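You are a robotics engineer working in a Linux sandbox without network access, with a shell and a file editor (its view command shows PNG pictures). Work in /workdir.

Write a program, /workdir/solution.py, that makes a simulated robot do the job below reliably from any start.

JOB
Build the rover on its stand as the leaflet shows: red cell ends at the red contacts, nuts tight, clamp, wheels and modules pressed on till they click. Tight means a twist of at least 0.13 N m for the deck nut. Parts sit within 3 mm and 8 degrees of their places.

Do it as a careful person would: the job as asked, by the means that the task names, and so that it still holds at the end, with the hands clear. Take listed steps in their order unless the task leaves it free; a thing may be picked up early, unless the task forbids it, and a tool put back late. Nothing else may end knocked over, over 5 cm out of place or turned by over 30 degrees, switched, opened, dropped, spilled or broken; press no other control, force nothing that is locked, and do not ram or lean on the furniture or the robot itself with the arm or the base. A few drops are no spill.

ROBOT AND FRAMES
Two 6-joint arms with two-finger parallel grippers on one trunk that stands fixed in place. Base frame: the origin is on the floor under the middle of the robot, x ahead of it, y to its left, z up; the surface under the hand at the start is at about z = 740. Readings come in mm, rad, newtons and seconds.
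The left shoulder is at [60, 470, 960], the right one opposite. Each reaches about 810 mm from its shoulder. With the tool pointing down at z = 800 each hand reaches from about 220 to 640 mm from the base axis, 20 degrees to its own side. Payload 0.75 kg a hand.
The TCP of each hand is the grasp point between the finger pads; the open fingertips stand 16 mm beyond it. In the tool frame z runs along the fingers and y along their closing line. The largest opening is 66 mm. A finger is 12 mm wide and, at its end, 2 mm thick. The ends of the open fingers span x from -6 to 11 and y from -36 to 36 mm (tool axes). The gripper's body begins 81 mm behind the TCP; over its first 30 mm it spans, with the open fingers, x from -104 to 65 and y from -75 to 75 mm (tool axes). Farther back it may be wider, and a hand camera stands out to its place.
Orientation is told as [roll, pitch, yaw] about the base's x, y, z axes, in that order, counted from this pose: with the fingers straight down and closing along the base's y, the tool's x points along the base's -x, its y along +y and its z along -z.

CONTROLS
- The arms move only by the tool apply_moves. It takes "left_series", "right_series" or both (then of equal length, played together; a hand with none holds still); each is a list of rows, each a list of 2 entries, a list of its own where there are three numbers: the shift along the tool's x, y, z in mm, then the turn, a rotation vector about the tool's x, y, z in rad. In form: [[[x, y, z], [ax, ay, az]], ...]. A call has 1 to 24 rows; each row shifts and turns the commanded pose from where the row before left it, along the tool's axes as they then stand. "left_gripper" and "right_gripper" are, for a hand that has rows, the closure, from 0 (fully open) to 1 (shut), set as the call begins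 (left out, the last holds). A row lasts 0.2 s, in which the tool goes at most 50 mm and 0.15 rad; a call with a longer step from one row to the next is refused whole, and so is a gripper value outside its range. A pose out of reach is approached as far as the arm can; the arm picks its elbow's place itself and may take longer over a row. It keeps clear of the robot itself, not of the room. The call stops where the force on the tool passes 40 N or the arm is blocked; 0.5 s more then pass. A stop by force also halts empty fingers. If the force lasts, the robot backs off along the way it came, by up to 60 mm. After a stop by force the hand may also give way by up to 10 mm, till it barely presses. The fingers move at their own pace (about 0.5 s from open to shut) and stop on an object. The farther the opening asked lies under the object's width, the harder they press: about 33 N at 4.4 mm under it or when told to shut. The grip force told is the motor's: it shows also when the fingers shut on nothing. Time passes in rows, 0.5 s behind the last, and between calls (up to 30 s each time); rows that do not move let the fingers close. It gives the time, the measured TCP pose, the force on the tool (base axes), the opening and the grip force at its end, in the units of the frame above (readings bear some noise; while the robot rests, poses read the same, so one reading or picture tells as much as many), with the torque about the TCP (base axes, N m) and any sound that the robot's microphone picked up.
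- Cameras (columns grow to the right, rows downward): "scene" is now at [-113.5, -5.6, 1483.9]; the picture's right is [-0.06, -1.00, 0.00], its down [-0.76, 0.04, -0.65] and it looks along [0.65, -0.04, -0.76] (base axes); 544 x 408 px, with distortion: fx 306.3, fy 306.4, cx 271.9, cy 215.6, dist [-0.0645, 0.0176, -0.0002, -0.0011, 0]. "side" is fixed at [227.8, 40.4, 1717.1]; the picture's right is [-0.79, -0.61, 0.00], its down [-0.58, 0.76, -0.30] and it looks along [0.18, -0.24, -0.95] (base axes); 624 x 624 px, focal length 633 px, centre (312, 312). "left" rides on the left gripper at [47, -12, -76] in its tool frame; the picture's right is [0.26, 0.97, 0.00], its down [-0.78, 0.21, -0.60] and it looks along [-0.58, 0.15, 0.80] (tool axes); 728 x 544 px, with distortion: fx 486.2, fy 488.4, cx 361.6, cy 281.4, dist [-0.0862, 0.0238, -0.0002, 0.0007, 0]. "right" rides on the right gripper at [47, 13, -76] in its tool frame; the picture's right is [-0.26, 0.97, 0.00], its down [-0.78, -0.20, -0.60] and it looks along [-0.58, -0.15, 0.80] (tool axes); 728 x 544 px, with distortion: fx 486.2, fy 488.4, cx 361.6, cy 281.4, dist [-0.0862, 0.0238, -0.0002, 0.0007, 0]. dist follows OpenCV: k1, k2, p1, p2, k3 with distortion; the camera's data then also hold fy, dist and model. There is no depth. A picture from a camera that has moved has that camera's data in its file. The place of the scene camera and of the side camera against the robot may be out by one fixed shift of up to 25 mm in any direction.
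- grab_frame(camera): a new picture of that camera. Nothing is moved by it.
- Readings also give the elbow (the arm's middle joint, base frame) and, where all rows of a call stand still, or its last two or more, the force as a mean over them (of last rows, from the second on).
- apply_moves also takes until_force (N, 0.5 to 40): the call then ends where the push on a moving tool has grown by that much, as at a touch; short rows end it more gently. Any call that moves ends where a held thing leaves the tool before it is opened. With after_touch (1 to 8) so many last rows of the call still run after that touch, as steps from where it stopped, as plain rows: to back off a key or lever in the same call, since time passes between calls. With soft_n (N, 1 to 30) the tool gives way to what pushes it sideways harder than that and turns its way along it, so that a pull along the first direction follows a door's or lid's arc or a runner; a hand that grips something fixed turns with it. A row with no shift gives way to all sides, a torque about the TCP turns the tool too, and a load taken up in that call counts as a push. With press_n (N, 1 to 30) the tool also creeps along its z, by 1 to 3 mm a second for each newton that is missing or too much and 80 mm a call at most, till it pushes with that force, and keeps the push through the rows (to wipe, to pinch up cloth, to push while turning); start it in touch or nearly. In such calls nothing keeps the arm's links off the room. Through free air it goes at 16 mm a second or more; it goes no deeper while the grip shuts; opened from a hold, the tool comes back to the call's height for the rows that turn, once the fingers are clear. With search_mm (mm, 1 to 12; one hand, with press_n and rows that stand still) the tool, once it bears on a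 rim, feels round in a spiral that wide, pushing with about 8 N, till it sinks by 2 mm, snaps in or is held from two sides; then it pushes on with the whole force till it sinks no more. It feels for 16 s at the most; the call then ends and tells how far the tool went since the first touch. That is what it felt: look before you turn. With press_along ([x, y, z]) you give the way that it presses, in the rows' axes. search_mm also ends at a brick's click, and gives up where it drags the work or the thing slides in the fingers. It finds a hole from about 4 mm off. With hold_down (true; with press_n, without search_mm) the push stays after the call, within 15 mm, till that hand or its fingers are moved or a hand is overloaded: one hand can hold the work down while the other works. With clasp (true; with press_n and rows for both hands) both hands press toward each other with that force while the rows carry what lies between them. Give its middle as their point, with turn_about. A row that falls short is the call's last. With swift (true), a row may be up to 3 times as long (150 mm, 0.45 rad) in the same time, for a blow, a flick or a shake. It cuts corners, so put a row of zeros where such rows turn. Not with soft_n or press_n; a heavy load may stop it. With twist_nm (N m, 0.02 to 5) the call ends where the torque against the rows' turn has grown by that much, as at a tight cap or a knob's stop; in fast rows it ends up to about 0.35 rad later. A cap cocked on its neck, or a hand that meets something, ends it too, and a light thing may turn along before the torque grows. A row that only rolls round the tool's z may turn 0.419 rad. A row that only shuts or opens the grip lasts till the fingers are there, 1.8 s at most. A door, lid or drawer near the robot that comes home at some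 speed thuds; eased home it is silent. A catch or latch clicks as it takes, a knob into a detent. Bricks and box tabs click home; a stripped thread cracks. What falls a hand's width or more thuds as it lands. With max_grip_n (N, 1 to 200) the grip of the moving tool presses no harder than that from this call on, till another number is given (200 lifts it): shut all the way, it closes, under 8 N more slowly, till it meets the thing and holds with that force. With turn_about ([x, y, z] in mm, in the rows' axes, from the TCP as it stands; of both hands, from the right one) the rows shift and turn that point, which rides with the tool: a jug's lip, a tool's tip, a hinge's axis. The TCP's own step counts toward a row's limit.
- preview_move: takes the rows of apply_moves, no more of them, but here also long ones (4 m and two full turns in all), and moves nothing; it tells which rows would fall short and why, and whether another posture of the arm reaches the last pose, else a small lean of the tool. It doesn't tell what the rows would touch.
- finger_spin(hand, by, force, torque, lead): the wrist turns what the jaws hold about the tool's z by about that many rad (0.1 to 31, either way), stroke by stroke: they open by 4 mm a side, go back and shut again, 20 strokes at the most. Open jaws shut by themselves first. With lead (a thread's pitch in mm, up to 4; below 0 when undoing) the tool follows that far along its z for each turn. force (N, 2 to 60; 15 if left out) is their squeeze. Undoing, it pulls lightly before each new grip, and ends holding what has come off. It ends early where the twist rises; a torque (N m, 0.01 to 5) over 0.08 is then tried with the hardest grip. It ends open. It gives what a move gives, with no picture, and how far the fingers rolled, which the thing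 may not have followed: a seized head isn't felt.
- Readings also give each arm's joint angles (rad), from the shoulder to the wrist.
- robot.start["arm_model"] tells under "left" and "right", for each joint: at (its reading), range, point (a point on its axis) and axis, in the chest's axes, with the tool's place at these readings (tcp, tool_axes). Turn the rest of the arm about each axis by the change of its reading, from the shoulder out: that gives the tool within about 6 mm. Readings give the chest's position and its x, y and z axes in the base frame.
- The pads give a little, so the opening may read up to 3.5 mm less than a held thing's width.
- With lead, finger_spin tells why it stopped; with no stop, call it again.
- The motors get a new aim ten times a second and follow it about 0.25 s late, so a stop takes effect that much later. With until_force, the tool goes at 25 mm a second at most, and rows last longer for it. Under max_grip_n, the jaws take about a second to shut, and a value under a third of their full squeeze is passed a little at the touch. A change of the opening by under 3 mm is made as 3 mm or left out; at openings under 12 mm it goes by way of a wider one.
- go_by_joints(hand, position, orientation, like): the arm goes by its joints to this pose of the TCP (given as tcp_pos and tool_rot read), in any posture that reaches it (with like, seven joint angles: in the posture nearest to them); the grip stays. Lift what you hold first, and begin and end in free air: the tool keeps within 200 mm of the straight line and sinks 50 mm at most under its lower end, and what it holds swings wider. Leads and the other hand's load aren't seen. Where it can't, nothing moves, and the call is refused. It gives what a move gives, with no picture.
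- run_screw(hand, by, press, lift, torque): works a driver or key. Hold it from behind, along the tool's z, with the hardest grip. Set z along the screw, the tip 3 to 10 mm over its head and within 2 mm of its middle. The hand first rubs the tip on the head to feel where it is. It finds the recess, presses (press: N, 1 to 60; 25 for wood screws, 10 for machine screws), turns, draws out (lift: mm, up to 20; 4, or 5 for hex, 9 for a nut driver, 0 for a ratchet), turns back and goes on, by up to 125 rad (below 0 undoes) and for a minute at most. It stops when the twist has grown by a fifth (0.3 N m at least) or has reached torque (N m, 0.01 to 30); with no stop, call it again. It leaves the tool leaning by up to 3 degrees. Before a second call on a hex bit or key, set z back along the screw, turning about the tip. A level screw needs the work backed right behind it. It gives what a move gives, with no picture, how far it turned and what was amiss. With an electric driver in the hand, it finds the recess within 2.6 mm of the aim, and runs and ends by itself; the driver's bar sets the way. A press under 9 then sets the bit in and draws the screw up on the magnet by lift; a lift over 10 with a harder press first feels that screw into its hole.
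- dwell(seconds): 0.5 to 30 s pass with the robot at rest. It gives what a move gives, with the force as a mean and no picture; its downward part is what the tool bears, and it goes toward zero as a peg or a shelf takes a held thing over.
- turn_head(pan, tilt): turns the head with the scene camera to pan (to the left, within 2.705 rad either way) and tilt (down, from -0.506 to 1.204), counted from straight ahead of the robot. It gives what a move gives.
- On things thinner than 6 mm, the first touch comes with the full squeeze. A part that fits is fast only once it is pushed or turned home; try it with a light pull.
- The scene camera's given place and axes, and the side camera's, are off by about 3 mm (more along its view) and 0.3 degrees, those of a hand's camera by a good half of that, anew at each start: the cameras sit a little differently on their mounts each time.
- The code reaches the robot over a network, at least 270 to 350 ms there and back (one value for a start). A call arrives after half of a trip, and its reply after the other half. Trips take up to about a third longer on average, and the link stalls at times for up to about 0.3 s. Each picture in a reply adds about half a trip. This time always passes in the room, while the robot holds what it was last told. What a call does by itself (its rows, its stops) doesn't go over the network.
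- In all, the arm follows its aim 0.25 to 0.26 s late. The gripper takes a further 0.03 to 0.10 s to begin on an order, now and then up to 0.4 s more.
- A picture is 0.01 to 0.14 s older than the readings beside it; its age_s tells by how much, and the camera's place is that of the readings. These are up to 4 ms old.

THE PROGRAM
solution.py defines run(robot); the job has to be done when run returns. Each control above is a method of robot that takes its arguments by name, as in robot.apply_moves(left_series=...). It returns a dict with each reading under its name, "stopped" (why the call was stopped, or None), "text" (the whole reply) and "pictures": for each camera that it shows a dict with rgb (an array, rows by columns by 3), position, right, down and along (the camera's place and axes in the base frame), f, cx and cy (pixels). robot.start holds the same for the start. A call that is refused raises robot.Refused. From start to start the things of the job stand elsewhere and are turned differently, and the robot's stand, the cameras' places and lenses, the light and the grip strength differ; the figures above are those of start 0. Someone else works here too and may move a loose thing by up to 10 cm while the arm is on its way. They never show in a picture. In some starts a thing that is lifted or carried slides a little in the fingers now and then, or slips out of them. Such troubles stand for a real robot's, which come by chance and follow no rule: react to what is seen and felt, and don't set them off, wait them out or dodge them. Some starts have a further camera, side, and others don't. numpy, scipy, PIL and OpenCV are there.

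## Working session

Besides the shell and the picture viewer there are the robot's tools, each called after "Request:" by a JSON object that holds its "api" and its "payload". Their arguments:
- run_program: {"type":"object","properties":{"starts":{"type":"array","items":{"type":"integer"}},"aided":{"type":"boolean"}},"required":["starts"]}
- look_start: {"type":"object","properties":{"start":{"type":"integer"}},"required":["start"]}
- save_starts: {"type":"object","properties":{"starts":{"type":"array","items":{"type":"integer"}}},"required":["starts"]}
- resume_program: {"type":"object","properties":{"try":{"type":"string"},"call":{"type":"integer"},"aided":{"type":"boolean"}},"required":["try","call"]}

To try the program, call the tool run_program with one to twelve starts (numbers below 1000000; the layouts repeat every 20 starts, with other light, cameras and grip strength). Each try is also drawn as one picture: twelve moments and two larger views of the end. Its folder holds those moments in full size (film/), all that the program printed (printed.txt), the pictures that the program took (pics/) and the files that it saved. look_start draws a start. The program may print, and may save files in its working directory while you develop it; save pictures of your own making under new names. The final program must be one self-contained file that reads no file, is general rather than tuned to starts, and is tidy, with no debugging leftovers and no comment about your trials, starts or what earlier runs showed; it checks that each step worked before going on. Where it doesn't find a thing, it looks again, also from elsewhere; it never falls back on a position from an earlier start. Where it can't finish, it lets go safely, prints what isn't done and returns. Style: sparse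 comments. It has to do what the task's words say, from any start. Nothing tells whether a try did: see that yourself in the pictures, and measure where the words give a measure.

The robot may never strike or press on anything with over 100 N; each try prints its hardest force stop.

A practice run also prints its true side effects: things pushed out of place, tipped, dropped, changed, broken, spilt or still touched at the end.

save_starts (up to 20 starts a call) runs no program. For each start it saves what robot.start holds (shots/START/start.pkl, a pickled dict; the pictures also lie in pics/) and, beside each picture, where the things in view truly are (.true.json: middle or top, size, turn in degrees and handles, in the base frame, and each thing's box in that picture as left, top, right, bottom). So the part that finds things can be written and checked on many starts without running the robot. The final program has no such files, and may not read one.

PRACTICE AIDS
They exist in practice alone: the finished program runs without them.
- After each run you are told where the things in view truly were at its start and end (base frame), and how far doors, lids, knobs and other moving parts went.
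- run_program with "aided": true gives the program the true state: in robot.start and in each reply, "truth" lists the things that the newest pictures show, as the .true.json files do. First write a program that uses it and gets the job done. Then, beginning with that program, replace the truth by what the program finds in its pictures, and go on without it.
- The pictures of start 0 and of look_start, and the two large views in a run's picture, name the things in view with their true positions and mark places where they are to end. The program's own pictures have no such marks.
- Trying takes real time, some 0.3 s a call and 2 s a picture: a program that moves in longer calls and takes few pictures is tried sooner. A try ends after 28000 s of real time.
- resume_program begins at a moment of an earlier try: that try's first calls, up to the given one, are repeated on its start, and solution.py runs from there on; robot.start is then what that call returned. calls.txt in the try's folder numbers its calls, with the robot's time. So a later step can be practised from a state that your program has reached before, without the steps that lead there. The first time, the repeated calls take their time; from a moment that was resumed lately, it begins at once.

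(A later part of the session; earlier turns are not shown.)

```bash
cd /workdir && cat src/c_vision.py src/d_arm.py
```

```text
# ---------------------------------------------------------------- pictures

TONES = np.array([[1 / 3, 1 / 3, 1 / 3], [1., -1, 0], [0, -1, 1.]])


def tones(rgb):
    """Log brightness and two log colour ratios."""
    return np.log(np.maximum(rgb, 0) + 14) @ TONES.T.astype(np.float32)


def sample(image, uv):
    flat = uv.reshape(-1, 2).astype(np.float32)
    rows = np.resize(flat, (len(flat) // 512 + 1, 512, 2))
    out = cv2.remap(image, rows, None, cv2.INTER_LINEAR, borderMode=cv2.BORDER_REPLICATE)
    return out.reshape(-1, *image.shape[2:])[:len(flat)].reshape(*uv.shape[:-1], *image.shape[2:])


class View:
    """A picture; T is its camera's pose in the frame that things are looked for in."""

    def __init__(self, picture):
        self.rgb = cv2.GaussianBlur(picture['rgb'].astype(np.float32), (0, 0), .7)
        self.focal = np.array([picture['f'], picture.get('fy', picture['f'])])
        self.middle = np.array([picture['cx'], picture['cy']])
        self.dist = np.array(picture.get('dist', np.zeros(5)), float)
        axes = np.array([picture['right'], picture['down'], picture['along']]).T
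        self.T = pose(picture['position'], Rotation.from_matrix(axes).as_matrix())
        self.free = np.zeros(self.rgb.shape[:2], np.uint8)
        self.free[3:-3, 3:-3] = 1

    def pixel(self, X):
        """Pixels of points given in the camera's axes."""
        z = np.maximum(X[..., 2], 1.)
        x, y = X[..., 0] / z, X[..., 1] / z
        k1, k2, p1, p2, k3 = self.dist
        r = np.minimum(x * x + y * y, 1.5)
        return np.stack([x * k + 2 * p1 * x * y + p2 * (r + 2 * x * x),
                         y * k + 2 * p2 * x * y + p1 * (r + 2 * y * y)], -1) * self.focal + self.middle

    def project(self, P):
        return self.pixel(apply(inv(self.T), P))

    def rays(self, uv):
        K = np.array([[self.focal[0], 0, self.middle[0]], [0, self.focal[1], self.middle[1]], [0, 0, 1]])
        xy = cv2.undistortPoints(np.asarray(uv, float).reshape(-1, 1, 2), K, self.dist)[:, 0]
        return unit(np.c_[xy, np.ones(len(xy))]) @ self.T[:3, :3].T

    def on_level(self, uv, z):
        d = self.rays(uv)
        return self.T[:3, 3] + d * ((z - self.T[2, 3]) / d[:, 2:])

    def shows(self, uv):
        u, v = np.moveaxis(np.clip(uv, 0, np.array(self.free.shape[::-1]) - 1).round().astype(int), -1, 0)
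        return self.free[v, u] > 0


def shaded(scene, which, normal):
    return scene.colour[which] * (.64 + .36 * np.clip(normal[:, 2:], -.3, 1))


class Edges:
    """The visible edge points of one placed shape, each with the like edges that lie near it in a picture."""
    KEPT = 4

    def __init__(self, view, shape, T, others, reach, most=900, pitch=4.):
        eye = view.T[:3, 3]
        P, along, owner, rank = shape.edges(apply(inv(T), eye))
        to_camera = inv(view.T) @ T
        X = apply(to_camera, P)
        stride = np.maximum(1, np.round(pitch * X[:, 2] / view.focal[0] / shape.PITCH))
        keep = np.flatnonzero((X[:, 2] > 20) & (rank % stride == 0) & view.shows(view.pixel(X)))
        keep = keep[np.linspace(0, len(keep) - 1, min(len(keep), int(2.5 * most))).astype(int)]
        P, along, owner, X = P[keep], along[keep], owner[keep], X[keep]
        sight = apply(T, P) - eye
        far = norm(sight)
        side = np.cross(unit(sight), along @ T[:3, :3].T)
        good = norm(side) > .3
        side = unit(side) * (far / view.focal[0])[:, None]
        scene = Scene([(shape, T)] + list(others))
        thin = shape.kind[owner] == LINE
        on_own, colours = thin, []
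        for s in (-.35, .35, -.9, .9):
            hit, which, normal = scene.cast(eye, unit(sight + s * side))
            own = (which >= 0) & (scene.body[which] == 0) & (scene.index[which] == owner)
            good &= own | (hit > far - (1.5 if abs(s) < .5 else 6))
            on_own = on_own | own & (abs(s) < .5)
            colours.append(tones(shaded(scene, which, normal)))
        expect = np.where(thin[:, None], tones(shape.colour[owner]), colours[3]) - colours[2]
        good &= on_own & (norm(expect) > .1)
        keep = np.flatnonzero(good)
        keep = keep[np.linspace(0, len(keep) - 1, min(len(keep), most)).astype(int)]
        self.points, self.owner, X, thin, self.expect = P[keep], owner[keep], X[keep], thin[keep], expect[keep]
        self.uv = view.pixel(X)
        slope = np.stack([view.pixel(X + .01 * axis) - self.uv for axis in to_camera[:3, :3].T], -1) / .01
        tangent = unit(np.einsum('nij,nj->ni', slope, along[keep]))
        self.normal = np.c_[-tangent[:, 1], tangent[:, 0]]
        self.normal *= np.sign(np.einsum('ni,nij,nj->n', self.normal, slope, side[keep] @ T[:3, :3]))[:, None]
        pull = np.einsum('ni,nij->nj', self.normal, slope)
        self.J = np.c_[pull, np.cross(self.points, pull)]
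        self._search(view, tangent, thin, reach)

    def _search(self, view, tangent, thin, reach):
        s = np.arange(-reach - 4, reach + 5)
        across = self.uv[:, None] + s[:, None] * self.normal[:, None]
        rgb = sum(sample(view.rgb, across + k * tangent[:, None]) for k in (-1.5, 0, 1.5)) / 3
        tone = tones(rgb)

        def filtered(v):
            rise = v[:, 4:-2] - v[:, 2:-4] + .5 * (v[:, 5:-1] - v[:, 1:-5])
            return np.where(thin[:, None, None], 2 * v[:, 3:-3] - v[:, 6:] - v[:, :-6], rise)
        seen, plain = filtered(tone), filtered(rgb)
        size = norm(self.expect)[:, None]
        match = (seen * self.expect[:, None]).sum(2) / size
        mid = match[:, 1:-1]
        alike = np.maximum(mid, 0) / (norm(seen[:, 1:-1]) + 1e-6)
        merit = alike ** 2 * mid ** 2 / (mid ** 2 + (.04 + .15 * np.minimum(size, 1)) ** 2)
        merit *= (mid >= match[:, :-2]) & (mid > match[:, 2:]) & view.shows(across[:, 4:-4])
        best = np.argsort(-merit, 1)[:, :self.KEPT]
        self.merit = np.take_along_axis(merit, best, 1)
        rows = np.arange(len(best))[:, None]
        a, b, c = ((plain[rows, best + k] * plain[rows, best + 1]).sum(2) for k in range(3))
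        self.offset = best - reach + np.clip((a - c) / np.minimum(2 * (a - 2 * b + c), -1e-6), -.9, .9)


class Fit:
    """Pose of a shape that agrees best with the pictures, starting from T with covariance cov (its own axes)."""
    NOISE = 1.6

    def __init__(self, shape, T, cov, views, others=(), tries=1200, most=900):
        self.T, start = T, T
        stiff = np.linalg.inv(cov)
        self.info, self.count, self.score, self.share = np.zeros((6, 6)), 0, 0., 0.
        for first in (True, False, False):
            sets = [Edges(v, shape, self.T, others, 5, most) for v in views]
            J = np.vstack([e.J for e in sets])
            if len(J) < 8:
                return
            reach = int(np.clip(2.5 * np.sqrt(np.percentile(((J @ cov) * J).sum(1), 70)), 5, 36))
            if first and reach > 5:
                sets = [Edges(v, shape, self.T, others, reach, most) for v in views]
            offset, merit = np.vstack([e.offset for e in sets]), np.vstack([e.merit for e in sets])
            before = change(start, self.T)
            seeds = self._seeds(J, offset, merit, cov, reach, tries) if first else [np.zeros(6)]
            results = [self._settle(J, offset, merit, stiff, before, d, first) for d in seeds]
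            self.score, d, weight = max(results, key=lambda r: r[0])
            self.T = self.T @ step(d)
            self.info, self.count, self.share = J.T @ (J * weight[:, None]) / self.NOISE ** 2, len(J), weight.mean()
            self.edges, self.weight = sets, weight
            if not first and np.percentile(np.abs(J @ d), 90) < 1:
                break

    @staticmethod
    def _seeds(J, offset, merit, cov, reach, tries):
        few = np.linspace(0, len(J) - 1, min(len(J), 300)).astype(int)
        grid = np.arange(-reach - 1, reach + 2)
        table = (merit[few, :, None] * np.exp(-.5 * ((grid - offset[few, :, None]) / (1 + reach / 10)) ** 2)).max(1)
        table[:, [0, -1]] = 0
        z = np.random.default_rng(0).normal(size=(tries, 6)) * np.linspace(0, 1.3, tries)[:, None] ** .3
        d = z @ np.linalg.cholesky(cov).T
        moved = J[few] @ d.T
        score = np.take_along_axis(table, np.clip(moved.round().astype(int) + reach + 1, 0, len(grid) - 1), 1).sum(0)
        seeds = [np.zeros(6)]
        for _ in range(7):
            k = score.argmax()
            seeds.append(d[k])
            score[np.abs(moved - moved[:, k:k + 1]).mean(0) < 1 + reach / 12] = -1
        return seeds

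    def _settle(self, J, offset, merit, stiff, before, d, wide):
        for width in (3.5, 2.8, 2.2, 1.7, 1.3, 1., 1.) if wide else (1.5, 1.2, 1., .9, .9):
            miss = offset - (J @ d)[:, None]
            like = merit / (1 + (miss / width) ** 2 / 2) ** 2
            pick = like.argmax(1)[:, None]
            weight, aim = np.take_along_axis(like, pick, 1)[:, 0], np.take_along_axis(offset, pick, 1)[:, 0]
            w = weight / (self.NOISE * width) ** 2
            d = np.linalg.solve(J.T @ (J * w[:, None]) + stiff, J.T @ (w * aim) - stiff @ before)
        return weight.sum() - (d + before) @ stiff @ (d + before) * .5, d, weight


# ---------------------------------------------------------------- arms

UPPER_ARM, CRANK = np.hypot(60, 300), np.arctan2(60, 300)
FOREARM, HAND, STRETCH, WIDEST = 300., 199.7, 592., 66.
LOW = np.array([-2.4, -1.5, .2, -2.6, .22, -2.95])
HIGH = np.array([2.4, 1.19, 2.6, 2.6, 2.15, 2.95])
STIFFNESS = np.array([250., 280., 220., 65., 75., 65.])
SAG = np.array([0, .0026, .0023, .005, .005, 0])
IDLE_PLAY = np.array([.0025, .001, .0005, .003, .004, .004])
SHIFT_NOISE, TURN_NOISE = .3, .0025
LEVER = np.array([550., 550., 350., 200., 200., 60.])
STILL = [[0., 0., 0.], [0., 0., 0.]]


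class Arm:
    """One arm in terms of its own readings.

    Friction lets each joint rest anywhere in a band around its command. The middle and the width of that band
    are learnt while the arm moves, and commands are led ahead by them.
    """

    def __init__(self, rig, side):
        self.rig, self.side, self.name = rig, side, 'left' if side > 0 else 'right'
        self.shoulder = np.array([60., 470. * side, 960.])
        self.signs = np.array([-side, 1, 1, -side, 1, -side])
        self.band = np.repeat([0., 1.], 6)
        self.doubt = np.diag(np.repeat([.003, .2], 6)) ** 2
        self.aim = self.q = self.width = self.torque = self.force = None

    def links(self, q):
        """Tool pose, and a point and the axis of each joint."""
        waist = rz(q[0])
        fore = waist @ ry(q[1] + q[2])
        rolled = fore @ rz(q[3])
        R = rolled @ ry(q[4]) @ rz(q[5])
        elbow = self.shoulder + waist @ ry(q[1] + CRANK)[:, 2] * UPPER_ARM
        wrist = elbow + fore[:, 2] * FOREARM
        return (pose(wrist + R[:, 2] * HAND, R), np.array([self.shoulder] * 2 + [elbow] + [wrist] * 3),
                np.array([EZ, waist[:, 1], waist[:, 1], fore[:, 2], rolled[:, 1], R[:, 2]]))

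    def tool(self, q):
        return self.links(q)[0]

    def jacobian(self, q, point=None):
        T, points, axes = self.links(q)
        return np.c_[np.cross(axes, (T[:3, 3] if point is None else point) - points), axes].T

    def weight_torque(self, q):
        T, points, axes = self.links(q)
        middles = np.array([points[1:3].mean(0), points[2:4].mean(0), T[:3, 3] - 110 * T[:3, 2]])
        carried = np.array([[0, 0, 0], [1, 1, 1], [0, 1, 1], [0, 0, 1], [0, 0, 1], [0, 0, 0]]) * [7.8, 5.9, 8.8]
        return np.einsum('jm,jmi,ji->j', carried, np.cross(middles - points[:, None], -EZ), axes) / 1000

    def joints(self, T):
        """Joint angles for tool poses, and how far the wrist then is from the shoulder."""
        w = T[..., :3, 3] - T[..., :3, 2] * HAND - self.shoulder
        far = norm(w)
        bend = np.arccos(np.clip((far ** 2 - UPPER_ARM ** 2 - FOREARM ** 2) / (2 * UPPER_ARM * FOREARM), -1, 1))
        q1 = np.arctan2(w[..., 1], w[..., 0])
        q2 = np.arctan2(norm(w[..., :2]), w[..., 2]) - CRANK - np.arctan2(
            FOREARM * np.sin(bend), UPPER_ARM + FOREARM * np.cos(bend))
        pitch = q2 + bend + CRANK
        out, across = np.stack([np.cos(q1), np.sin(q1), 0 * q1], -1), np.stack([-np.sin(q1), np.cos(q1), 0 * q1], -1)
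        c, s = np.cos(pitch)[..., None], np.sin(pitch)[..., None]
        M = np.stack([out * c - EZ * s, across, out * s + EZ * c], -2) @ T[..., :3, :3]
        return np.stack([q1, q2, bend + CRANK, np.arctan2(M[..., 1, 2], M[..., 0, 2]),
                         np.arccos(np.clip(M[..., 2, 2], -1, 1)), np.arctan2(M[..., 2, 1], -M[..., 2, 0])], -1), far

    def read(self, reply):
        def get(key):
            return np.array(reply[self.name + '_' + key], float)
        q = get('joint angles')[[0, 1, 3, 4, 5, 6]] * self.signs
        T, J = self.tool(q), self.jacobian(q)
        told = Rotation.from_euler('xyz', get('tool_rot')).as_matrix() @ DOWN
        miss = np.r_[get('tcp_pos') - T[:3, 3], rotvec(told @ T[:3, :3].T)]
        trust = J.T / np.repeat([.1, .0007], 3) ** 2
        self.q = q + np.linalg.solve(trust @ J + np.eye(6) / .0006 ** 2, trust @ miss)
        self.force, self.width = get('force'), float(get('gripper_width'))
        self.torque = J.T @ np.r_[self.force / 1000, get('moment')]

    def play(self, q, band=None):
        """How far the joints sag from their commands, and the half widths of their bands."""
        band = self.band if band is None else band
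        load = self.weight_torque(q)
        return load * SAG + band[..., :6], (np.abs(load) * .0021 + IDLE_PLAY) * band[..., 6:]

    def order_for(self, q, way=0):
        """The command that brings the joints to q when they move in the given ways (0: keeps them there)."""
        sag, half = self.play(q)
        return q - sag + way * half

    def scatter(self, shift, turn):
        """Covariance of the joints for a scatter of the tool's pose."""
        back = np.linalg.inv(self.jacobian(self.q))
        return back @ spread(shift, turn) @ back.T

    def learn(self, before, turned):
        sag, half = self.play(self.q)
        moved, off = self.q - before, self.q - self.command - sag
        travel = np.abs(moved) @ LEVER
        self.doubt[:6, :6] += np.diag(IDLE_PLAY + half / 3) ** 2 * min(.06 + travel / 400, .4) ** 2
        self.doubt[:6, :6] += self.scatter(.05, TURN_NOISE * 1.3 * turned)
        self.doubt[6:, 6:] += np.eye(6) * (.01 + min(travel / 4000, .05)) ** 2
        slid = (np.abs(moved) > .0016) & (moved * off < .3 * half * np.abs(moved))
        way = np.where(slid, np.sign(moved), -np.sign(off))
        used = slid | (np.abs(off) > half)
        H = np.c_[np.eye(6), np.diag(-way * half / self.band[6:])][used]
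        noise = (self.scatter(SHIFT_NOISE, 0) + np.eye(6) * .0006 ** 2)[used][:, used]
        gain = self.doubt @ H.T @ np.linalg.inv(H @ self.doubt @ H.T + noise)
        self.band += gain @ (off + way * half)[used]
        self.doubt -= gain @ H @ self.doubt
        self.band[6:] = np.clip(self.band[6:], .4, 1.8)

    @property
    def command(self):
        return self.joints(self.aim)[0]

    def resume(self):
        """Sets the command anew; in free air only."""
        order = self.order_for(self.q)
        self.aim = self.tool(order)
        self.rig.call('go_by_joints', hand=self.name, position=self.aim[:3, 3].tolist(),
                      orientation=Rotation.from_matrix(self.aim[:3, :3] @ DOWN).as_euler('xyz').tolist(),
                      like=np.insert(order * self.signs, 2, 0).tolist())

    def rows(self, orders, pace):
        """Rows of apply_moves that lead through the given commands, each with the pose commanded at its end."""
        rows, aim, q = [], self.aim, self.command
        for goal in orders:
            goal = np.clip(goal, LOW - .06, HIGH + .025)
            whole, count = change(aim, self.tool(goal)), 1
            straight = norm(whole[3:]) < 1e-5 and norm(whole[:3]) < 40
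            while True:
                poses = [aim @ step(whole * f) if straight else self.tool(q + (goal - q) * f)
                         for f in np.linspace(0, 1, count + 1)]
                steps = np.array([change(a, b) for a, b in zip(poses, poses[1:])])
                over = max(norm(steps[:, :3]).max() / pace, norm(steps[:, 3:]).max() / .145)
                if over <= 1:
                    break
                count = max(count + 1, int(count * over))
            for T in poses[1:]:
                d = change(aim, T)
                d = np.r_[d[:3].round(1), d[3:].round(4) * (not straight)]
                aim = aim @ step(d)
                rows.append(([d[:3].tolist(), d[3:].tolist()], aim))
            q = goal
        return rows

    def send(self, orders, pace=40., **options):
        rows = self.rows(orders, pace)
        for first in range(0, len(rows), 24):
            series, aims = zip(*rows[first:first + 24])
            reply = self.rig.call('apply_moves', **{self.name + '_series': list(series)}, **options)
            self.aim = aims[-1]
            if reply['stopped']:
                self.aim = self.tool(self.order_for(self.q))
                raise Stopped(reply['stopped'])

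    def slide(self, path, pace=40., **options):
        """Moves the joints along a path, making up for their friction."""
        before = [self.q, *path]
        orders = [self.order_for(b, np.clip((b - a) * 250, -1, 1)) for a, b in zip(before, path)]
        self.send(orders, pace, **options)

    def nudge(self, point, motion, weights, free=True):
        """Makes a small motion (base axes) of a point that rides with the tool, as exactly as the weights ask.

        Aims scatter, and more so when they turn. So commands are tried on the friction model first.
        """
        rng, before = np.random.default_rng(0), self.q
        J = self.jacobian(before, point)
        wanted = np.linalg.solve(J, motion)
        sag, half = self.play(before, rng.multivariate_normal(self.band, self.doubt, 24))
        led = self.tool(self.order_for(before + wanted, np.clip(wanted * 400, -1, 1)))
        options = []
        for turned, aim in enumerate((shifted(self.aim, motion[:3]), led)):
            order = self.joints(aim)[0]
            back = np.linalg.inv(self.jacobian(order))
            noise = rng.normal(size=(24, 6)) * np.repeat([SHIFT_NOISE, TURN_NOISE * 1.4 * turned], 3)
            rest, d = order + sag + (noise - noise.mean(0)) @ back.T, np.zeros(3)
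            for width in (2.5, 1.2, .5, .2):
                tries = d + rng.normal(size=(200, 3)) * width * np.linspace(0, 1, 200)[:, None] ** .3
                middle = rest + (tries @ back[:, :3].T)[:, None]
                miss = (np.clip(before, middle - half, middle + half) - before - wanted) @ (weights @ J).T
                cost = (miss ** 2).sum(2).mean(1) + .002 * (tries ** 2).sum(1)
                d = tries[cost.argmin()]
            options.append((cost.min() + .06 * turned, turned, shifted(aim, d)))
        _, turned, aim = min(options, key=lambda o: o[0])
        self.send([self.joints(aim)[0]], 2.5)
        if free:
            self.learn(before, turned)

    def open_to(self, width, wait=3, **options):
        self.rig.call('apply_moves', **{self.name + '_series': [STILL] * wait,
                                        self.name + '_gripper': float(np.clip(1 - width / WIDEST, 0, 1))}, **options)


class Rig:
    """The robot, with the latest readings of both arms."""

    def __init__(self, robot):
        self.robot, self.sounds = robot, []
        self.arms = Arm(self, 1), Arm(self, -1)
        for arm in self.arms:
            arm.read(robot.start)

    def call(self, control, **arguments):
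        try:
            reply = getattr(self.robot, control)(**arguments)
        except self.robot.Refused as why:
            raise Trouble(f'{control} was refused: {why}')
        for arm in self.arms:
            arm.read(reply)
        self.sounds += [row for row in reply['text'].lower().splitlines() if 'sound' in row or 'heard' in row]
        return reply

    def picture(self, camera):
        return self.robot.grab_frame(camera=camera)['pictures'][camera]
```

```bash
cd /workdir && cat src/e_kit.py lib.py build.py py mont.py
```

```text
# ---------------------------------------------------------------- the kit

GREY, GREEN, BLUE, RED, BLACK = (150, 152, 156), (70, 115, 90), (55, 95, 165), (190, 45, 45), (28, 28, 30)
WHITE, GOLD, STEEL, CREAM = (205, 205, 200), (200, 165, 70), (160, 160, 155), (205, 200, 190)
YELLOW, ORANGE, BRASS, PURPLE = (215, 175, 45), (220, 140, 45), (160, 125, 55), (90, 50, 150)
BOARD, NAVY, SLATE, DARK, CHIP = (70, 135, 95), (25, 35, 70), (50, 90, 135), (48, 46, 46), (80, 80, 80)
BOTH = (-1, 1)
TABLE_Z, FLOOR_Z, MAT_X, MAT_Y = -8., 24.1, (-135.4, 133.4), 350.
STUDS = [(73.1, -34.), (73.1, 34.), (-73., -44.), (-73., 44.)]
CELL_SEATS = {-21.: -1, -57.: 1}
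HOLDER = (19., -308.4)


def around(middle, half):
    return middle - half, middle + half


def disc(at, z, radius, colour):
    return rod(at, around(z, .04), radius, colour)


def socket(x, y, height, wall=2.):
    long_x = (x[0] - wall, x[1] + wall)
    return sum([box(long_x, (v, v + s * wall), (0, height), DARK) + box((u, u + s * wall), y, (0, height), DARK)
                for u, v, s in zip(x, y, BOTH)], [])


def mat_solids():
    s = plate(MAT_X, around(0, MAT_Y), (TABLE_Z, 0), 10, GREY) + outline((-132.4, 130.1), around(0, 346.4), GOLD)
    fields = [(85.8, 112.1, -220.1, -110.5), (72.9, 109.3, -330.3, -294.7), (-4.3, 64.1, -267.3, -201.6),
              (.9, 33.2, -336.5, -280.7), (-114.4, -32, -277.3, -193.4), (47, 123.2, 111.2, 189.2),
              (-120.4, -82.1, 258.5, 322.2), (-120.4, -82.1, 195.5, 235.2)]
    for side in BOTH:
        fields += [(-51.2, 21.2, *around(side * 146.2, 26)), (-115.2, -62.9, *around(side * 142.1, 19.9))]
        for way in BOTH:
            s += box(around(-89 + way * 19.1, 2.4), around(side * 142.2, 11), (0, 4), DARK)
            s += rod((30.1 + way * 21, -234.3 + side * 19), (0, 14), 2.2, (110, 110, 105))
            for x in (65.2, 105.2):
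                s += box(around(x + way * 10.9, 2.3), around(150.2 + side * 24, 4), (0, 5.8), DARK)
    s += socket(around(HOLDER[0], 5), around(HOLDER[1], 11), 7, 3)
    return s + sum([outline(f[:2], f[2:], WHITE) for f in fields], [])


def chassis_solids():
    z = FLOOR_Z
    s = plate((-83, 83), (-55, 55), (20.4, z), 8.4, BLUE) + plate((38.2, 50.1), (-18, 18), (z, 45.1), 2, BLUE)
    for x in (1.1, 69.2):
        s += rod((x, 0), (z, 29), 2.6, STEEL) + disc((x, 0), z, 4.1, BLACK)
    for at in STUDS:
        s += rod(at, (z, 53.7), 2.35, BLUE) + rod(at, (53.7, 69), 2.4, STEEL)
    for g in BOTH:
        s += box((-5.4, -2.5), (g * 26.5, g * 53.7), (z, 32.4), BLUE)
        s += box((58.5, 61.8), (g * 26.5, g * 53.7), (z, 32.4), BLUE)
        s += box((-2.5, 58.5), (g * 26.5, g * 29.6), (z, 37), BLUE)
        s += box((-2.5, 58.5), (g * 50.4, g * 53.7), (z, 29.2), BLUE)
        s += rod((44.2, g * 12), (45.1, 52), 2.3, BLUE)
        for x, red in CELL_SEATS.items():
            s += box(around(x, 12), (g * 33.1, g * 36.2), (z, 38.9), RED if g == red else BLACK)
            for way in BOTH:
                s += box(around(x + way * 10.9, 1.3), (g * 19, g * 29), (z, 34.1), BLUE)
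    return s


def deck_solids():
    s = plate((-83, 83), (-55, 55), (-2, 0), 8, BOARD) + box(around(45, 3.6), around(-42.2, 3.6), (0, 1), CHIP)
    s += rod((-.9, 0), (0, 22), 7.4, NAVY) + disc((-.9, 0), 22, 7.1, WHITE)
    s += rod((-8.9, -34), (0, 4.8), 10, DARK) + disc((-8.9, -34), 4.8, 7.4, BOARD)
    for x, y, half_x, half_y, height in ((54.6, 0, 2.8, 21.4, 4.2), (31.6, 0, 2.8, 25.5, 4.2), (1.5, 33, 2.8, 9.4, 4.2),
                                         (-19.5, 33, 2.8, 13.4, 4.2), (-61, 0, 4.3, 10.4, 5.3)):
        s += socket(around(x, half_x), around(y, half_y), height)
    return s + sum([disc(at, 0, 2.9, DARK) for at in STUDS], [])


def module_solids(half_x, half_y, rows, long_row, short_row, colour):
    return (plate(around(0, half_x), around(0, half_y), (-1.4, 0), 1.5, colour)
            + box(around(-rows, 2.5), around(0, long_row), (-13.3, -1.4), DARK)
            + box(around(rows, 2.5), around(0, short_row), (-13.3, -1.4), DARK))


class Kind:
    """A sort of part. A round one has its axis along z.

    rests: the part's directions that can point up when it lies on the table; the usual ones first.
    pinches: middle, closing direction and width of each way to hold it.
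    flips: turns that leave it as it was.
    """

    def __init__(self, name, shape, colour, rests, pinches, flips=(), round_=False):
        self.name, self.shape, self.colour, self.round = name, shape, colour, round_
        self.rests = [unit(np.array(r, float)) for r in rests]
        self.pinches, self.flips = pinches, [np.eye(3), *flips]
        self.size = norm(shape.points).max()

    def alike(self, T, spins=24):
        """The poses that put the part just where T does."""
        turns = [np.eye(3)]
        if self.round:
            level = heading(T[2, :2]) if norm(T[2, :2]) > .02 else -heading(T[:2, 0]) * np.sign(T[2, 2])
            turns = [rz(level + a) for a in np.arange(spins) * 2 * PI / spins]
        return np.array([T @ pose(R=R @ F) for R in turns for F in self.flips])

    def nearest(self, T, like):
        """The pose alike to T that is turned least from another."""
        poses = [T @ pose(R=F) for F in self.flips]
        if self.round:
            poses = [pose(P[:3, 3], swing(like[:3, 2], P[:3, 2]) @ like[:3, :3]) for P in poses]
        return max(poses, key=lambda P: np.trace(P[:3, :3].T @ like[:3, :3]))

    def off(self, T, goal):
        """Distance and angle between two poses of the part."""
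        d = change(self.nearest(goal, T), T)
        return norm(d[:3]), norm(d[3:])


MAT, CHASSIS = Shape(mat_solids()), Shape(chassis_solids())
STATION = Shape(mat_solids() + chassis_solids())
TABLE = Shape(box((-203, 600), (-900, 900), (-38, TABLE_Z), GREEN))
STAND = Shape(box((-70, 75), (-40, 40), (0, 20), BLACK))
LEAFLET = Shape([(BOX, np.array([170., 0, TABLE_Z]) + ry(.5) @ [15, 0, 160], ry(.5), np.array([15., 240, 160]), WHITE)])

MOTOR = Kind('motor', Shape(box((-27.3, 13.4), (-9.9, 9.9), (-11, 11), YELLOW) + rod((0, 0), (-17, -9.9), 5, YELLOW, 'y')
                            + rod((0, 0), (-27.5, -17), 3, WHITE, 'y'),
                            rod((0, 0), (-42.3, -27.3), 10.3, STEEL, 'x') + rod((0, 0), (-46, -42.3), 10.3, DARK, 'x')),
             YELLOW, [EZ, -EZ, -EY], [((x, 0, z), EY, 19.8) for x in (-12, -2) for z in (-7.5, -5, 0, 5, 7.5)]
             + [((-18, 0, 0), EZ, 22)])
WHEEL = Kind('wheel', Shape(rod((0, 0), (-8, 8), 24.9, DARK) + disc((0, 0), 8, 20.1, GREY) + disc((0, 0), -8, 20.1, GREY)
                            + disc((0, 0), 8.05, 3.3, DARK) + disc((0, 0), -8.05, 7.1, (190, 100, 65))),
             DARK, [EX, EZ, -EZ], [((0, 0, 0), EY, 50.5)], round_=True)
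CELL = Kind('cell', Shape(rod((0, 0), (-32.5, 21.1), 9, ORANGE) + rod((0, 0), (21.1, 32.5), 9, RED)
                          + disc((0, 0), 32.5, 4.2, STEEL) + disc((0, 0), -32.5, 7.2, STEEL)),
            ORANGE, [EX, EZ, -EZ], [((0, 0, z), EY, 18) for z in (0, -8, 8)], round_=True)
CLAMP = Kind('clamp', Shape(plate((-7.05, 7.05), (-49, 49), (-5, 5), 3, CREAM)
                            + sum([disc((0, 12 * s), 5 * t, 2.75, DARK) for s in BOTH for t in BOTH], [])),
             CREAM, [EZ, EX], [((0, y, 0), EX, 14.1) for y in (0, -14, 14)] + [((0, 0, 0), EZ, 10)],
             [rx(PI), ry(PI), rz(PI)])
SPACER = Kind('spacer', Shape(rod((0, 0), (-17, 17), 6.5, BRASS) + sum([disc((0, 0), 17 * s, 2.9, BLACK) for s in BOTH], [])),
              BRASS, [EZ, EX], [((0, 0, z), EY, 13) for z in (4, 10)], [rx(PI)], True)
NUT = Kind('nut', Shape(rod((0, 0), (-5, 5), 10.6, DARK) + disc((0, 0), 5, 2.7, (70, 50, 20)) + rod((0, 0), (-8, -5), 6.5, DARK)),
           DARK, [EZ, -EZ, EX], [((0, 0, 0), EY, 21.2)], round_=True)
DECK = Kind('deck', Shape(deck_solids()), BOARD, [EZ], [((-.9, 0, 13), rz(a)[:, 0], 15) for a in np.arange(12) * PI / 12])
CONTROLLER = Kind('controller', Shape(
    module_solids(14, 26.1, 11.5, 25.1, 21, PURPLE) + box((-4, 4), (16.7, 25.2), (0, 2.5), STEEL)
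    + box((-6.4, 6.4), (-24, -14.3), (0, 2.6), STEEL) + box(around(.3, 4.5), around(1.9, 4.5), (0, 1), CHIP, PI / 4)),
    PURPLE, [EZ, -EZ, EX, -EX], [((0, 0, -3.5), EX, 28), ((0, 0, -1), EY, 52.2)])
DRIVER = Kind('driver', Shape(module_solids(13.1, 14.1, 10.5, 13, 9, RED) + box((-6.3, 6.3), (-2.2, 10.5), (0, 8.3), DARK)
                              + rod((0, -8.8), (0, 7.3), 2.9, WHITE)),
              RED, [EZ, EX, -EX, EY, -EY, -EZ], [((0, 0, -3.5), EX, 26.2), ((0, 0, -1), EY, 28.2)])
SOUNDER = Kind('sounder', Shape(rod((0, 0), (-5.5, 5.5), 11, CREAM) + rod((0, 0), (-11.5, -5.5), 6.8, DARK)
                                + disc((0, 0), 5.5, 5.9, GOLD) + disc((0, 0), 5.55, 1.7, DARK)),
               CREAM, [EZ, EX, -EZ], [((0, 0, 0), EY, 22)], round_=True)
RANGE = Kind('range sensor', Shape(box((-1.4, 0), (-22.8, 22.8), (-11, 11), SLATE) + box((-8.1, 0), (-10, 10), (-25, -11), DARK)
                                   + sum([rod((13 * s, 0), (-12.9, -1.4), 7.8, STEEL, 'x') for s in BOTH], [])),
             SLATE, [(1, 0, .26), EX, -EX, EZ], [((-.8, 0, 2), EY, 45.6)])
import os
os.environ['OPENBLAS_NUM_THREADS']='1'
import glob,pickle,time,json,sys
for _f in sorted(glob.glob('/workdir/src/*.py')): exec(compile(open(_f).read(),_f,'exec'))
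from mont import mont
np.set_printoptions(precision=2,suppress=True,linewidth=200)
def draw(view,bodies,others=(),scale=1,img=None,crop=None,cols=((0,255,255),(255,0,255),(0,255,0),(255,255,0)),gain=1):
    im=np.clip((view.rgb if img is None else img)[...,::-1]*gain,0,255).astype('u1')
    im=cv2.resize(im,None,fx=scale,fy=scale,interpolation=cv2.INTER_CUBIC)
    for i,(s,T) in enumerate(bodies):
        e=Edges(view,s,T,[b for j,b in enumerate(bodies) if j!=i]+list(others),3,most=5000,pitch=5./scale)
        for u in (e.uv+.5)*scale-.5: cv2.circle(im,(int(u[0]*16),int(u[1]*16)),9,cols[i%len(cols)],-1,cv2.LINE_AA,4)
    if crop is not None:
        c=(view.project(crop[0])*scale).astype(int); r=crop[1]
        im=cv2.getRectSubPix(im,(2*r,2*r),(float(c[0]),float(c[1])))
    return im
import glob,sys
def source(extra=()):
    return ''.join(open(f).read() for f in sorted(glob.glob('/workdir/src/*.py'))+list(extra))
if __name__=='__main__':
    open('/workdir/solution.py','w').write(source(sys.argv[1:]).rstrip()+'\n')
#!/bin/sh
rm -f /workdir/tmp/m.png
cd /workdir; PYTHONPATH=$PYTHONPATH:/workdir exec python3 "$@"
import sys, cv2, numpy as np
def mont(files, out, cols=2, scale=1.0, rot=False, label=True):
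    ims=[]
    for f in files:
        im=cv2.imread(f) if isinstance(f,str) else f
        if rot: im=cv2.rotate(im,cv2.ROTATE_180)
        if scale!=1: im=cv2.resize(im,None,fx=scale,fy=scale,interpolation=cv2.INTER_AREA if scale<1 else cv2.INTER_CUBIC)
        im=np.ascontiguousarray(im)
        if label and isinstance(f,str): cv2.putText(im,f.split('/')[-1][:-4],(4,14),0,.5,(0,255,255),1)
        ims.append(im)
    h=max(i.shape[0] for i in ims); w=max(i.shape[1] for i in ims)
    rows=(len(ims)+cols-1)//cols
    M=np.zeros((rows*h,cols*w,3),np.uint8)
    for k,im in enumerate(ims): M[(k//cols)*h:(k//cols)*h+im.shape[0],(k%cols)*w:(k%cols)*w+im.shape[1]]=im
    cv2.imwrite(out,M)
if __name__=='__main__':
    import argparse
    a=argparse.ArgumentParser(); a.add_argument('files',nargs='+'); a.add_argument('-o',default='tmp/m.png'); a.add_argument('-c',type=int,default=2); a.add_argument('-s',type=float,default=1); a.add_argument('-r',action='store_true')
    a=a.parse_args(); mont(a.files,a.o,a.c,a.s,a.r)
```

View /workdir/start0/pics/000_scene.png

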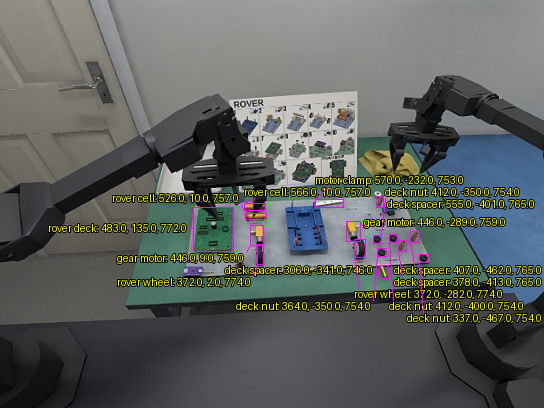

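```bash
cd /workdir && cat ba.py && cat tmp/k2.py && cat exp/s6.py && ls runs shots shots/0 shots/0/pics
```

```text
from lib import *
GREY,GREEN,BLUE,RED,BLACK=(150,152,156),(70,115,90),(55,95,165),(190,45,45),(28,28,30)
WHITE,GOLD,STEEL=(205,205,200),(200,165,70),(160,160,155)
def finger_mask(view,C,w):
    for s in (-1,1):
        for pts in ([(x,y,19.5) for x in (-3,7.5) for y in (0,2)]+[(x,y,-45) for x in (-17,19.5) for y in (3,32)],
                    [(x,y,z) for x,z in ((18,-31),(41.5,-64),(-20,-62),(-15,-31)) for y in (3,40)]):
            P=np.array(pts,float); P[:,1]=s*(P[:,1]+w/2)
            P=(P[:,None,None]+(P[None,:,None]-P[:,None,None])*np.linspace(0,1,12)[:,None]).reshape(-1,3)
            uv=view.pixel(apply(inv(C),P))
            hull=cv2.convexHull(np.clip(uv,-9000,9000).astype(np.int32))
            cv2.fillConvexPoly(view.free,hull,0); cv2.polylines(view.free,[hull],True,0,26)
def load(run,o,tags=('',)):
    V=[]
    for l in pickle.load(open(f'runs/{run}/log.pkl','rb')):
        if l['kind']!='pic' or l['tag'] not in tags: continue
        r,h=l['r'],l['h']; v=View(l['pic']); v.rgb=None; v.raw=l['pic']['rgb']
        v.tool=pose(r[h+'_tcp_pos'],Rotation.from_euler('xyz',r[h+'_tool_rot']).as_matrix()@DOWN)
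        v.read=v.T.copy(); v.h=h; v.r=r; v.run=run; v.o=np.array(o,float)
        finger_mask(v,inv(v.tool)@v.T,r[h+'_gripper_width'])
        v.T=shifted(v.T,-v.o); V.append(v)
    return V
class lit:
    def __init__(s,*v): s.v=v
    def __enter__(s):
        for v in s.v: v.rgb=cv2.GaussianBlur(v.raw.astype(np.float32),(0,0),.7)
    def __exit__(s,*a):
        for v in s.v: v.rgb=None
TABLE=Shape(box((-203,500),(-600,600),(-30,-8),GREEN)); TABLE=(TABLE,np.eye(4))
def locate(v,shape,shift,turn,others=(),**kw):
    A=adjoint(v.T@pose([0,0,130]))
    f=Fit(shape,np.eye(4),A@spread(shift,turn)@A.T,[v],[TABLE]+list(others),**kw)
    return inv(f.T)@v.T,f
OUT=dict(clamp=(87,114,-218.5,-109),snd=(75,111,-329.5,-293.5),spc=(-2.5,66,-267,-201),rng=(2.5,35,-335.5,-280),nut=(-112.5,-30.5,-277.5,-194.5),
 mr=(-50,22.5,-172,-121),wr=(-114,-62,-162,-122.5),ml=(-50,22.5,121,172),wl=(-114,-62,122.5,162),cell=(48.5,122.5,111,188.5),ctl=(-119,-82.5,256,320),drv=(-118.5,-81.5,192.5,231.5))
def mat0():
    s=plate((-134,134),(-348,348),(-8,0),8,GREY)+outline((-130,130),(-344,344),GOLD)
    for a in OUT.values(): s+=outline(a[:2],a[2:],WHITE)
    return s

class P(dict):
    __getattr__=dict.__getitem__
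def arrays(solids): return [np.array(c) for c in list(zip(*solids))[1:4]]
def sens(fn,p,names):
    c0,a0,h0=arrays(fn(P(p))); out=[]
    for n in names:
        q=P(p); q[n]+=1e-3; c,a,h=arrays(fn(q)); out.append(((c-c0)*1e3,(a*h[:,None]-a0*h0[:,None])*1e3))
    return np.array([o[0] for o in out]),np.array([o[1] for o in out])
def adjust(fn,p,V,inst=None,fixed=(),sched=((8,3),(6,2),(5,1.5),(4,1),(4,.8)),others=lambda v:[TABLE],cams=True,poses=True,pcov=None,damp=1.,verbose=True):
    """inst: {key:(T,[views])}; None -> the body is at identity in all views"""
    inst=inst or {0:[np.eye(4),V]}
    if cams: poses=False
    names=[n for n in p if n not in fixed]; m=len(names)
    for reach,width in sched:
        S=Shape(fn(P(p))); dc,dA=sens(fn,p,names) if m else (np.zeros((0,len(S.kind),3)),np.zeros((0,len(S.kind),3,3)))
        groups=[(k,[v]) for k in inst for v in inst[k][1]] if cams else [(k,inst[k][1]) for k in inst]
        data=[]
        for k,vs in groups:
            Js,Ks,O,M=[],[],[],[]
            for v in vs:
                with lit(v): e=Edges(v,S,inst[k][0],others(v),reach,most=2500,pitch=3)
                u=np.einsum('nji,nj->ni',S.axes[e.owner],e.points-S.centre[e.owner])/np.maximum(S.half[e.owner],1e-6)
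                dP=dc[:,e.owner]+np.einsum('mnij,nj->mni',dA[:,e.owner],u)
                Js.append(e.J); Ks.append(np.einsum('mni,ni->nm',dP,e.J[:,:3])); O.append(e.offset); M.append(e.merit)
            data.append([np.vstack(x) for x in (Js,Ks,O,M)]+[np.zeros(6)])
        dp=np.zeros(m); pc=np.diag([1,1,1,3e3,3e3,3e3]) if pcov is None else np.linalg.inv(pcov)
        if not(cams or poses): pc=np.eye(6)*1e15
        for it in range(5):
            H=np.eye(m)*damp*20; g=np.zeros(m); keep=[]; tot=[];res=[]
            for J,K,O,M,d in data:
                miss=O-(J@d+K@dp)[:,None]; like=M/(1+(miss/width)**2/2)**2; b=like.argmax(1)[:,None]
                w=np.take_along_axis(like,b,1)[:,0]; y=np.take_along_axis(O,b,1)[:,0]; tot.append(w); res.append(np.take_along_axis(miss,b,1)[w>.3,0])
                A=np.linalg.inv(J.T@(J*w[:,None])+pc); B=K.T@(J*w[:,None]); a=J.T@(w*y)
                H+=K.T@(K*w[:,None])-B@A@B.T; g+=K.T@(w*y)-B@A@a; keep.append((A,B,a))
            dp=np.linalg.solve(H,g) if m else dp
            for D,(A,B,a) in zip(data,keep): D[4]=A@(a-B.T@dp)
        for n,x in zip(names,dp): p[n]+=x
        for (k,vs),D,w in zip(groups,data,tot):
            if cams: vs[0].T=inst[k][0]@inv(step(D[4]))@inv(inst[k][0])@vs[0].T; vs[0].share=w.mean()
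            else: inst[k][0]=inst[k][0]@step(D[4])
        if verbose: print('share %.3f rms %.2f'%(np.concatenate(tot).mean(),np.concatenate(res).std()),end='; ')
    if verbose:
        sd=np.sqrt(np.diag(np.linalg.inv(H))) if m else []
        print('\n'+', '.join(f"{n}={p[n]:.2f}"+('?' if s>.06 else '') for n,s in zip(names,sd)))
    return p
def views(runs=('005_start3','005_start9'),src='sfm'):
    V=[]
    for run in runs:
        W=load(run,{'005_start3':(410,60,748),'005_start9':(410,-140,748),'005_start11':(410,10,748)}[run])
        for v,t in zip(W,pickle.load(open(f'tmp/{src}_{run}.pkl','rb'))[0]): v.T=t
        V+=W
    return V
def saveviews(V,dst='ba'):
    for run in set(v.run for v in V): pickle.dump(([v.T for v in V if v.run==run],),open(f'tmp/{dst}_{run}.pkl','wb'))
def near(V,Pt,n=6,half=60,size=420,margin=20):
    """the n most diverse close views of a point"""
    Pt=np.array(Pt,float); c=[]
    for v in V:
        X=apply(inv(v.T),Pt); ring=Pt+margin*np.array([[0,0,0],[1,0,0],[-1,0,0],[0,1,0],[0,-1,0]])
        if X[2]>50 and v.shows(v.project(ring)).all(): c.append((norm(X),v))
    c.sort(key=lambda a:a[0]); out=[]
    for lim in (.5,.3,.15,0):
        for d,v in c:
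            if len(out)<n and v not in out and all(angle(v.T[:3,3]-Pt,u.T[:3,3]-Pt)>lim for u in out): out.append(v)
    return out
def zoom(v,Pt,half=45,size=440,bodies=(),others=(),gam=.75,axes=False):
    Pt=np.array(Pt,float); s=size/(2*half*v.focal[0]/apply(inv(v.T),Pt)[2]); c=v.project(Pt)
    M=np.array([[s,0,size/2-s*c[0]],[0,s,size/2-s*c[1]]])
    im=cv2.warpAffine((255*(v.raw[...,::-1]/255.)**gam).astype('u1'),M,(size,size),flags=cv2.INTER_CUBIC)
    dot=lambda u:tuple((16*(M@[*u,1])).astype(int))
    with lit(v):
        for i,(sh,T) in enumerate(bodies):
            for u in Edges(v,sh,T,[b for j,b in enumerate(bodies) if j!=i]+list(others)+[TABLE],3,most=5000,pitch=2).uv: cv2.circle(im,dot(u),8,((0,255,255),(255,0,255),(0,255,0))[i%3],-1,cv2.LINE_AA,4)
    for a,col in zip(np.eye(3),((0,0,255),(0,255,0),(255,0,0))):
        d=(v.project(Pt+a*10)-c)*s; cv2.line(im,(50,50),tuple((50+d).astype(int)),col,2)
    return im
import sys; sys.path.insert(0,'tmp')
from k1 import *
ims=[]; cal={}
for run in ('005_start3','005_start9'):
    for h in SH:
        D=data(run,h)
        feats=dict(F,tau=(lambda d:d.J*d.tau,.002),gain=(lambda d:d.J*(d.q-[0,.8,1,0,1.3,0]),.002)); feats['mount']=(lambda d:adjoint(inv(d.v.tool)@d.v.read),np.array([1.5,1.5,2,.003,.003,.003]))
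        X=[];
        for d in D:
            cols=[f(d) for f,s in feats.values()]; X.append(np.hstack(cols)*W[:,None])
        sd=np.concatenate([np.ones(c.shape[1])*s for c,(f,s) in zip(cols,feats.values())]); A=np.vstack(X); Y=np.concatenate([d.e*W for d in D])
        H=A.T@A/.04+np.diag(1/sd**2); b=np.linalg.solve(H,A.T@Y/.04); print(b[6:12]*[1,1,1,1e3,1e3,1e3],np.sqrt(np.diag(np.linalg.inv(H)))[6:12]*[1,1,1,1e3,1e3,1e3],b[12:18]*1e3)
        G=[v for v in load(run,(0,0,0),('grip',)) if v.h==h]
        for k,v in enumerate(G):
            v.T=inv(v.tool)@v.read@step(b[6:12]); w=v.r[h+'_gripper_width']
            if k not in (0,2): continue
            im=cv2.resize(np.clip(255*(v.raw[...,::-1]/255.)**.55,0,255).astype('u1'),None,fx=4,fy=4,interpolation=cv2.INTER_CUBIC)
            for s in (-1,1):
                pts=[(x,s*(w/2+y),16) for x,y in ((-6,0),(6,0),(6,2),(-6,2))]
                for u in v.project(np.array(pts)): cv2.circle(im,tuple(((u+.5)*4-.5).round().astype(int)),3,(0,0,255),-1)
                if k==2 or s==1:
                    c=v.project(np.array([0,s*w/2,14]))*4; ims.append(cv2.getRectSubPix(im,(400,400),tuple(map(float,c))))
        cal[run,h]=b
pickle.dump(cal,open('tmp/cal.pkl','wb'))
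mont(ims,'tmp/m.png',3*2//2,.8)

import os, pickle
def run(robot):
    start = int(os.getcwd().split('start')[-1]); np.set_printoptions(precision=1,suppress=True,linewidth=200)
    rig = Rig(robot); L, A = rig.arms; rng = np.random.default_rng(start); out = open('out.txt', 'w')
    for a in rig.arms: a.resume()
    L.slide([L.joints(pose([250, 400, 1000], DOWN))[0]]); res = []
    for k in range(12):
        while True:
            T = pose([rng.uniform(330, 620), rng.uniform(-400, -20), 880], rz(rng.uniform(-1, 1.5)) @ ry(-rng.uniform(0, .7)) @ rz(rng.choice([0, PI / 2, PI])) @ DOWN)
            q, far = A.joints(T)
            if 500 < far < 585 and (q > LOW).all() and (q < HIGH).all(): break
        A.slide([A.joints(shifted(T, [0, 0, 45]))[0], A.joints(shifted(T, [0, 0, 20]))[0]]); A.learn(A.joints(shifted(T, [0, 0, 45]))[0], 1); r = []
        W = np.diag([1, 1, .3, 20, 20, 30])
        def miss(G): C = A.tool(A.q); return np.r_[G[:3, 3] - C[:3, 3], rotvec(G[:3, :3] @ C[:3, :3].T)]
        for h in (15, 10.5, 7, 4, 1.5, -1, -3.5):
            G = shifted(T, [0, 0, h]); R0 = A.aim[:3, :3]; A.nudge(A.tool(A.q)[:3, 3], miss(G), W); e = miss(G); r.append([*e[:3], *e[3:] * 1e3, norm(rotvec(R0.T @ A.aim[:3, :3])) > 1e-6])
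        r = np.array(r); res.append(r); print(int(far), norm(r[:, :2].T.T), r[:, 2], r[:, 6].astype(int), r[-1, 3:6], file=out)
    res = np.array(res); np.set_printoptions(precision=2); print(np.sqrt((res ** 2).mean(0)), A.band[:6] * 1e3, A.band[6:], file=out)
    out.close()
runs:
002_start0
003_start0
003_start1
003_start2
004_start1
005_start11
005_start3
005_start9
006_start4
006_start8
006_start9
007_start4
007_start8
008_start4
008_start8
009_start4
009_start8
010_start4
010_start8
011_start4
011_start8
012_start4
012_start8
013_start4
013_start8

shots:
0
1
10
11
12
13
14
15
16
17
18
19
2
3
4
5
6
7
8
9

shots/0:
pics
start.pkl

shots/0/pics:
000_left.json
000_left.png
000_left.true.json
000_right.json
000_right.png
000_right.true.json
000_scene.json
000_scene.png
000_scene.true.json
000_side.json
000_side.png
000_side.true.json
```

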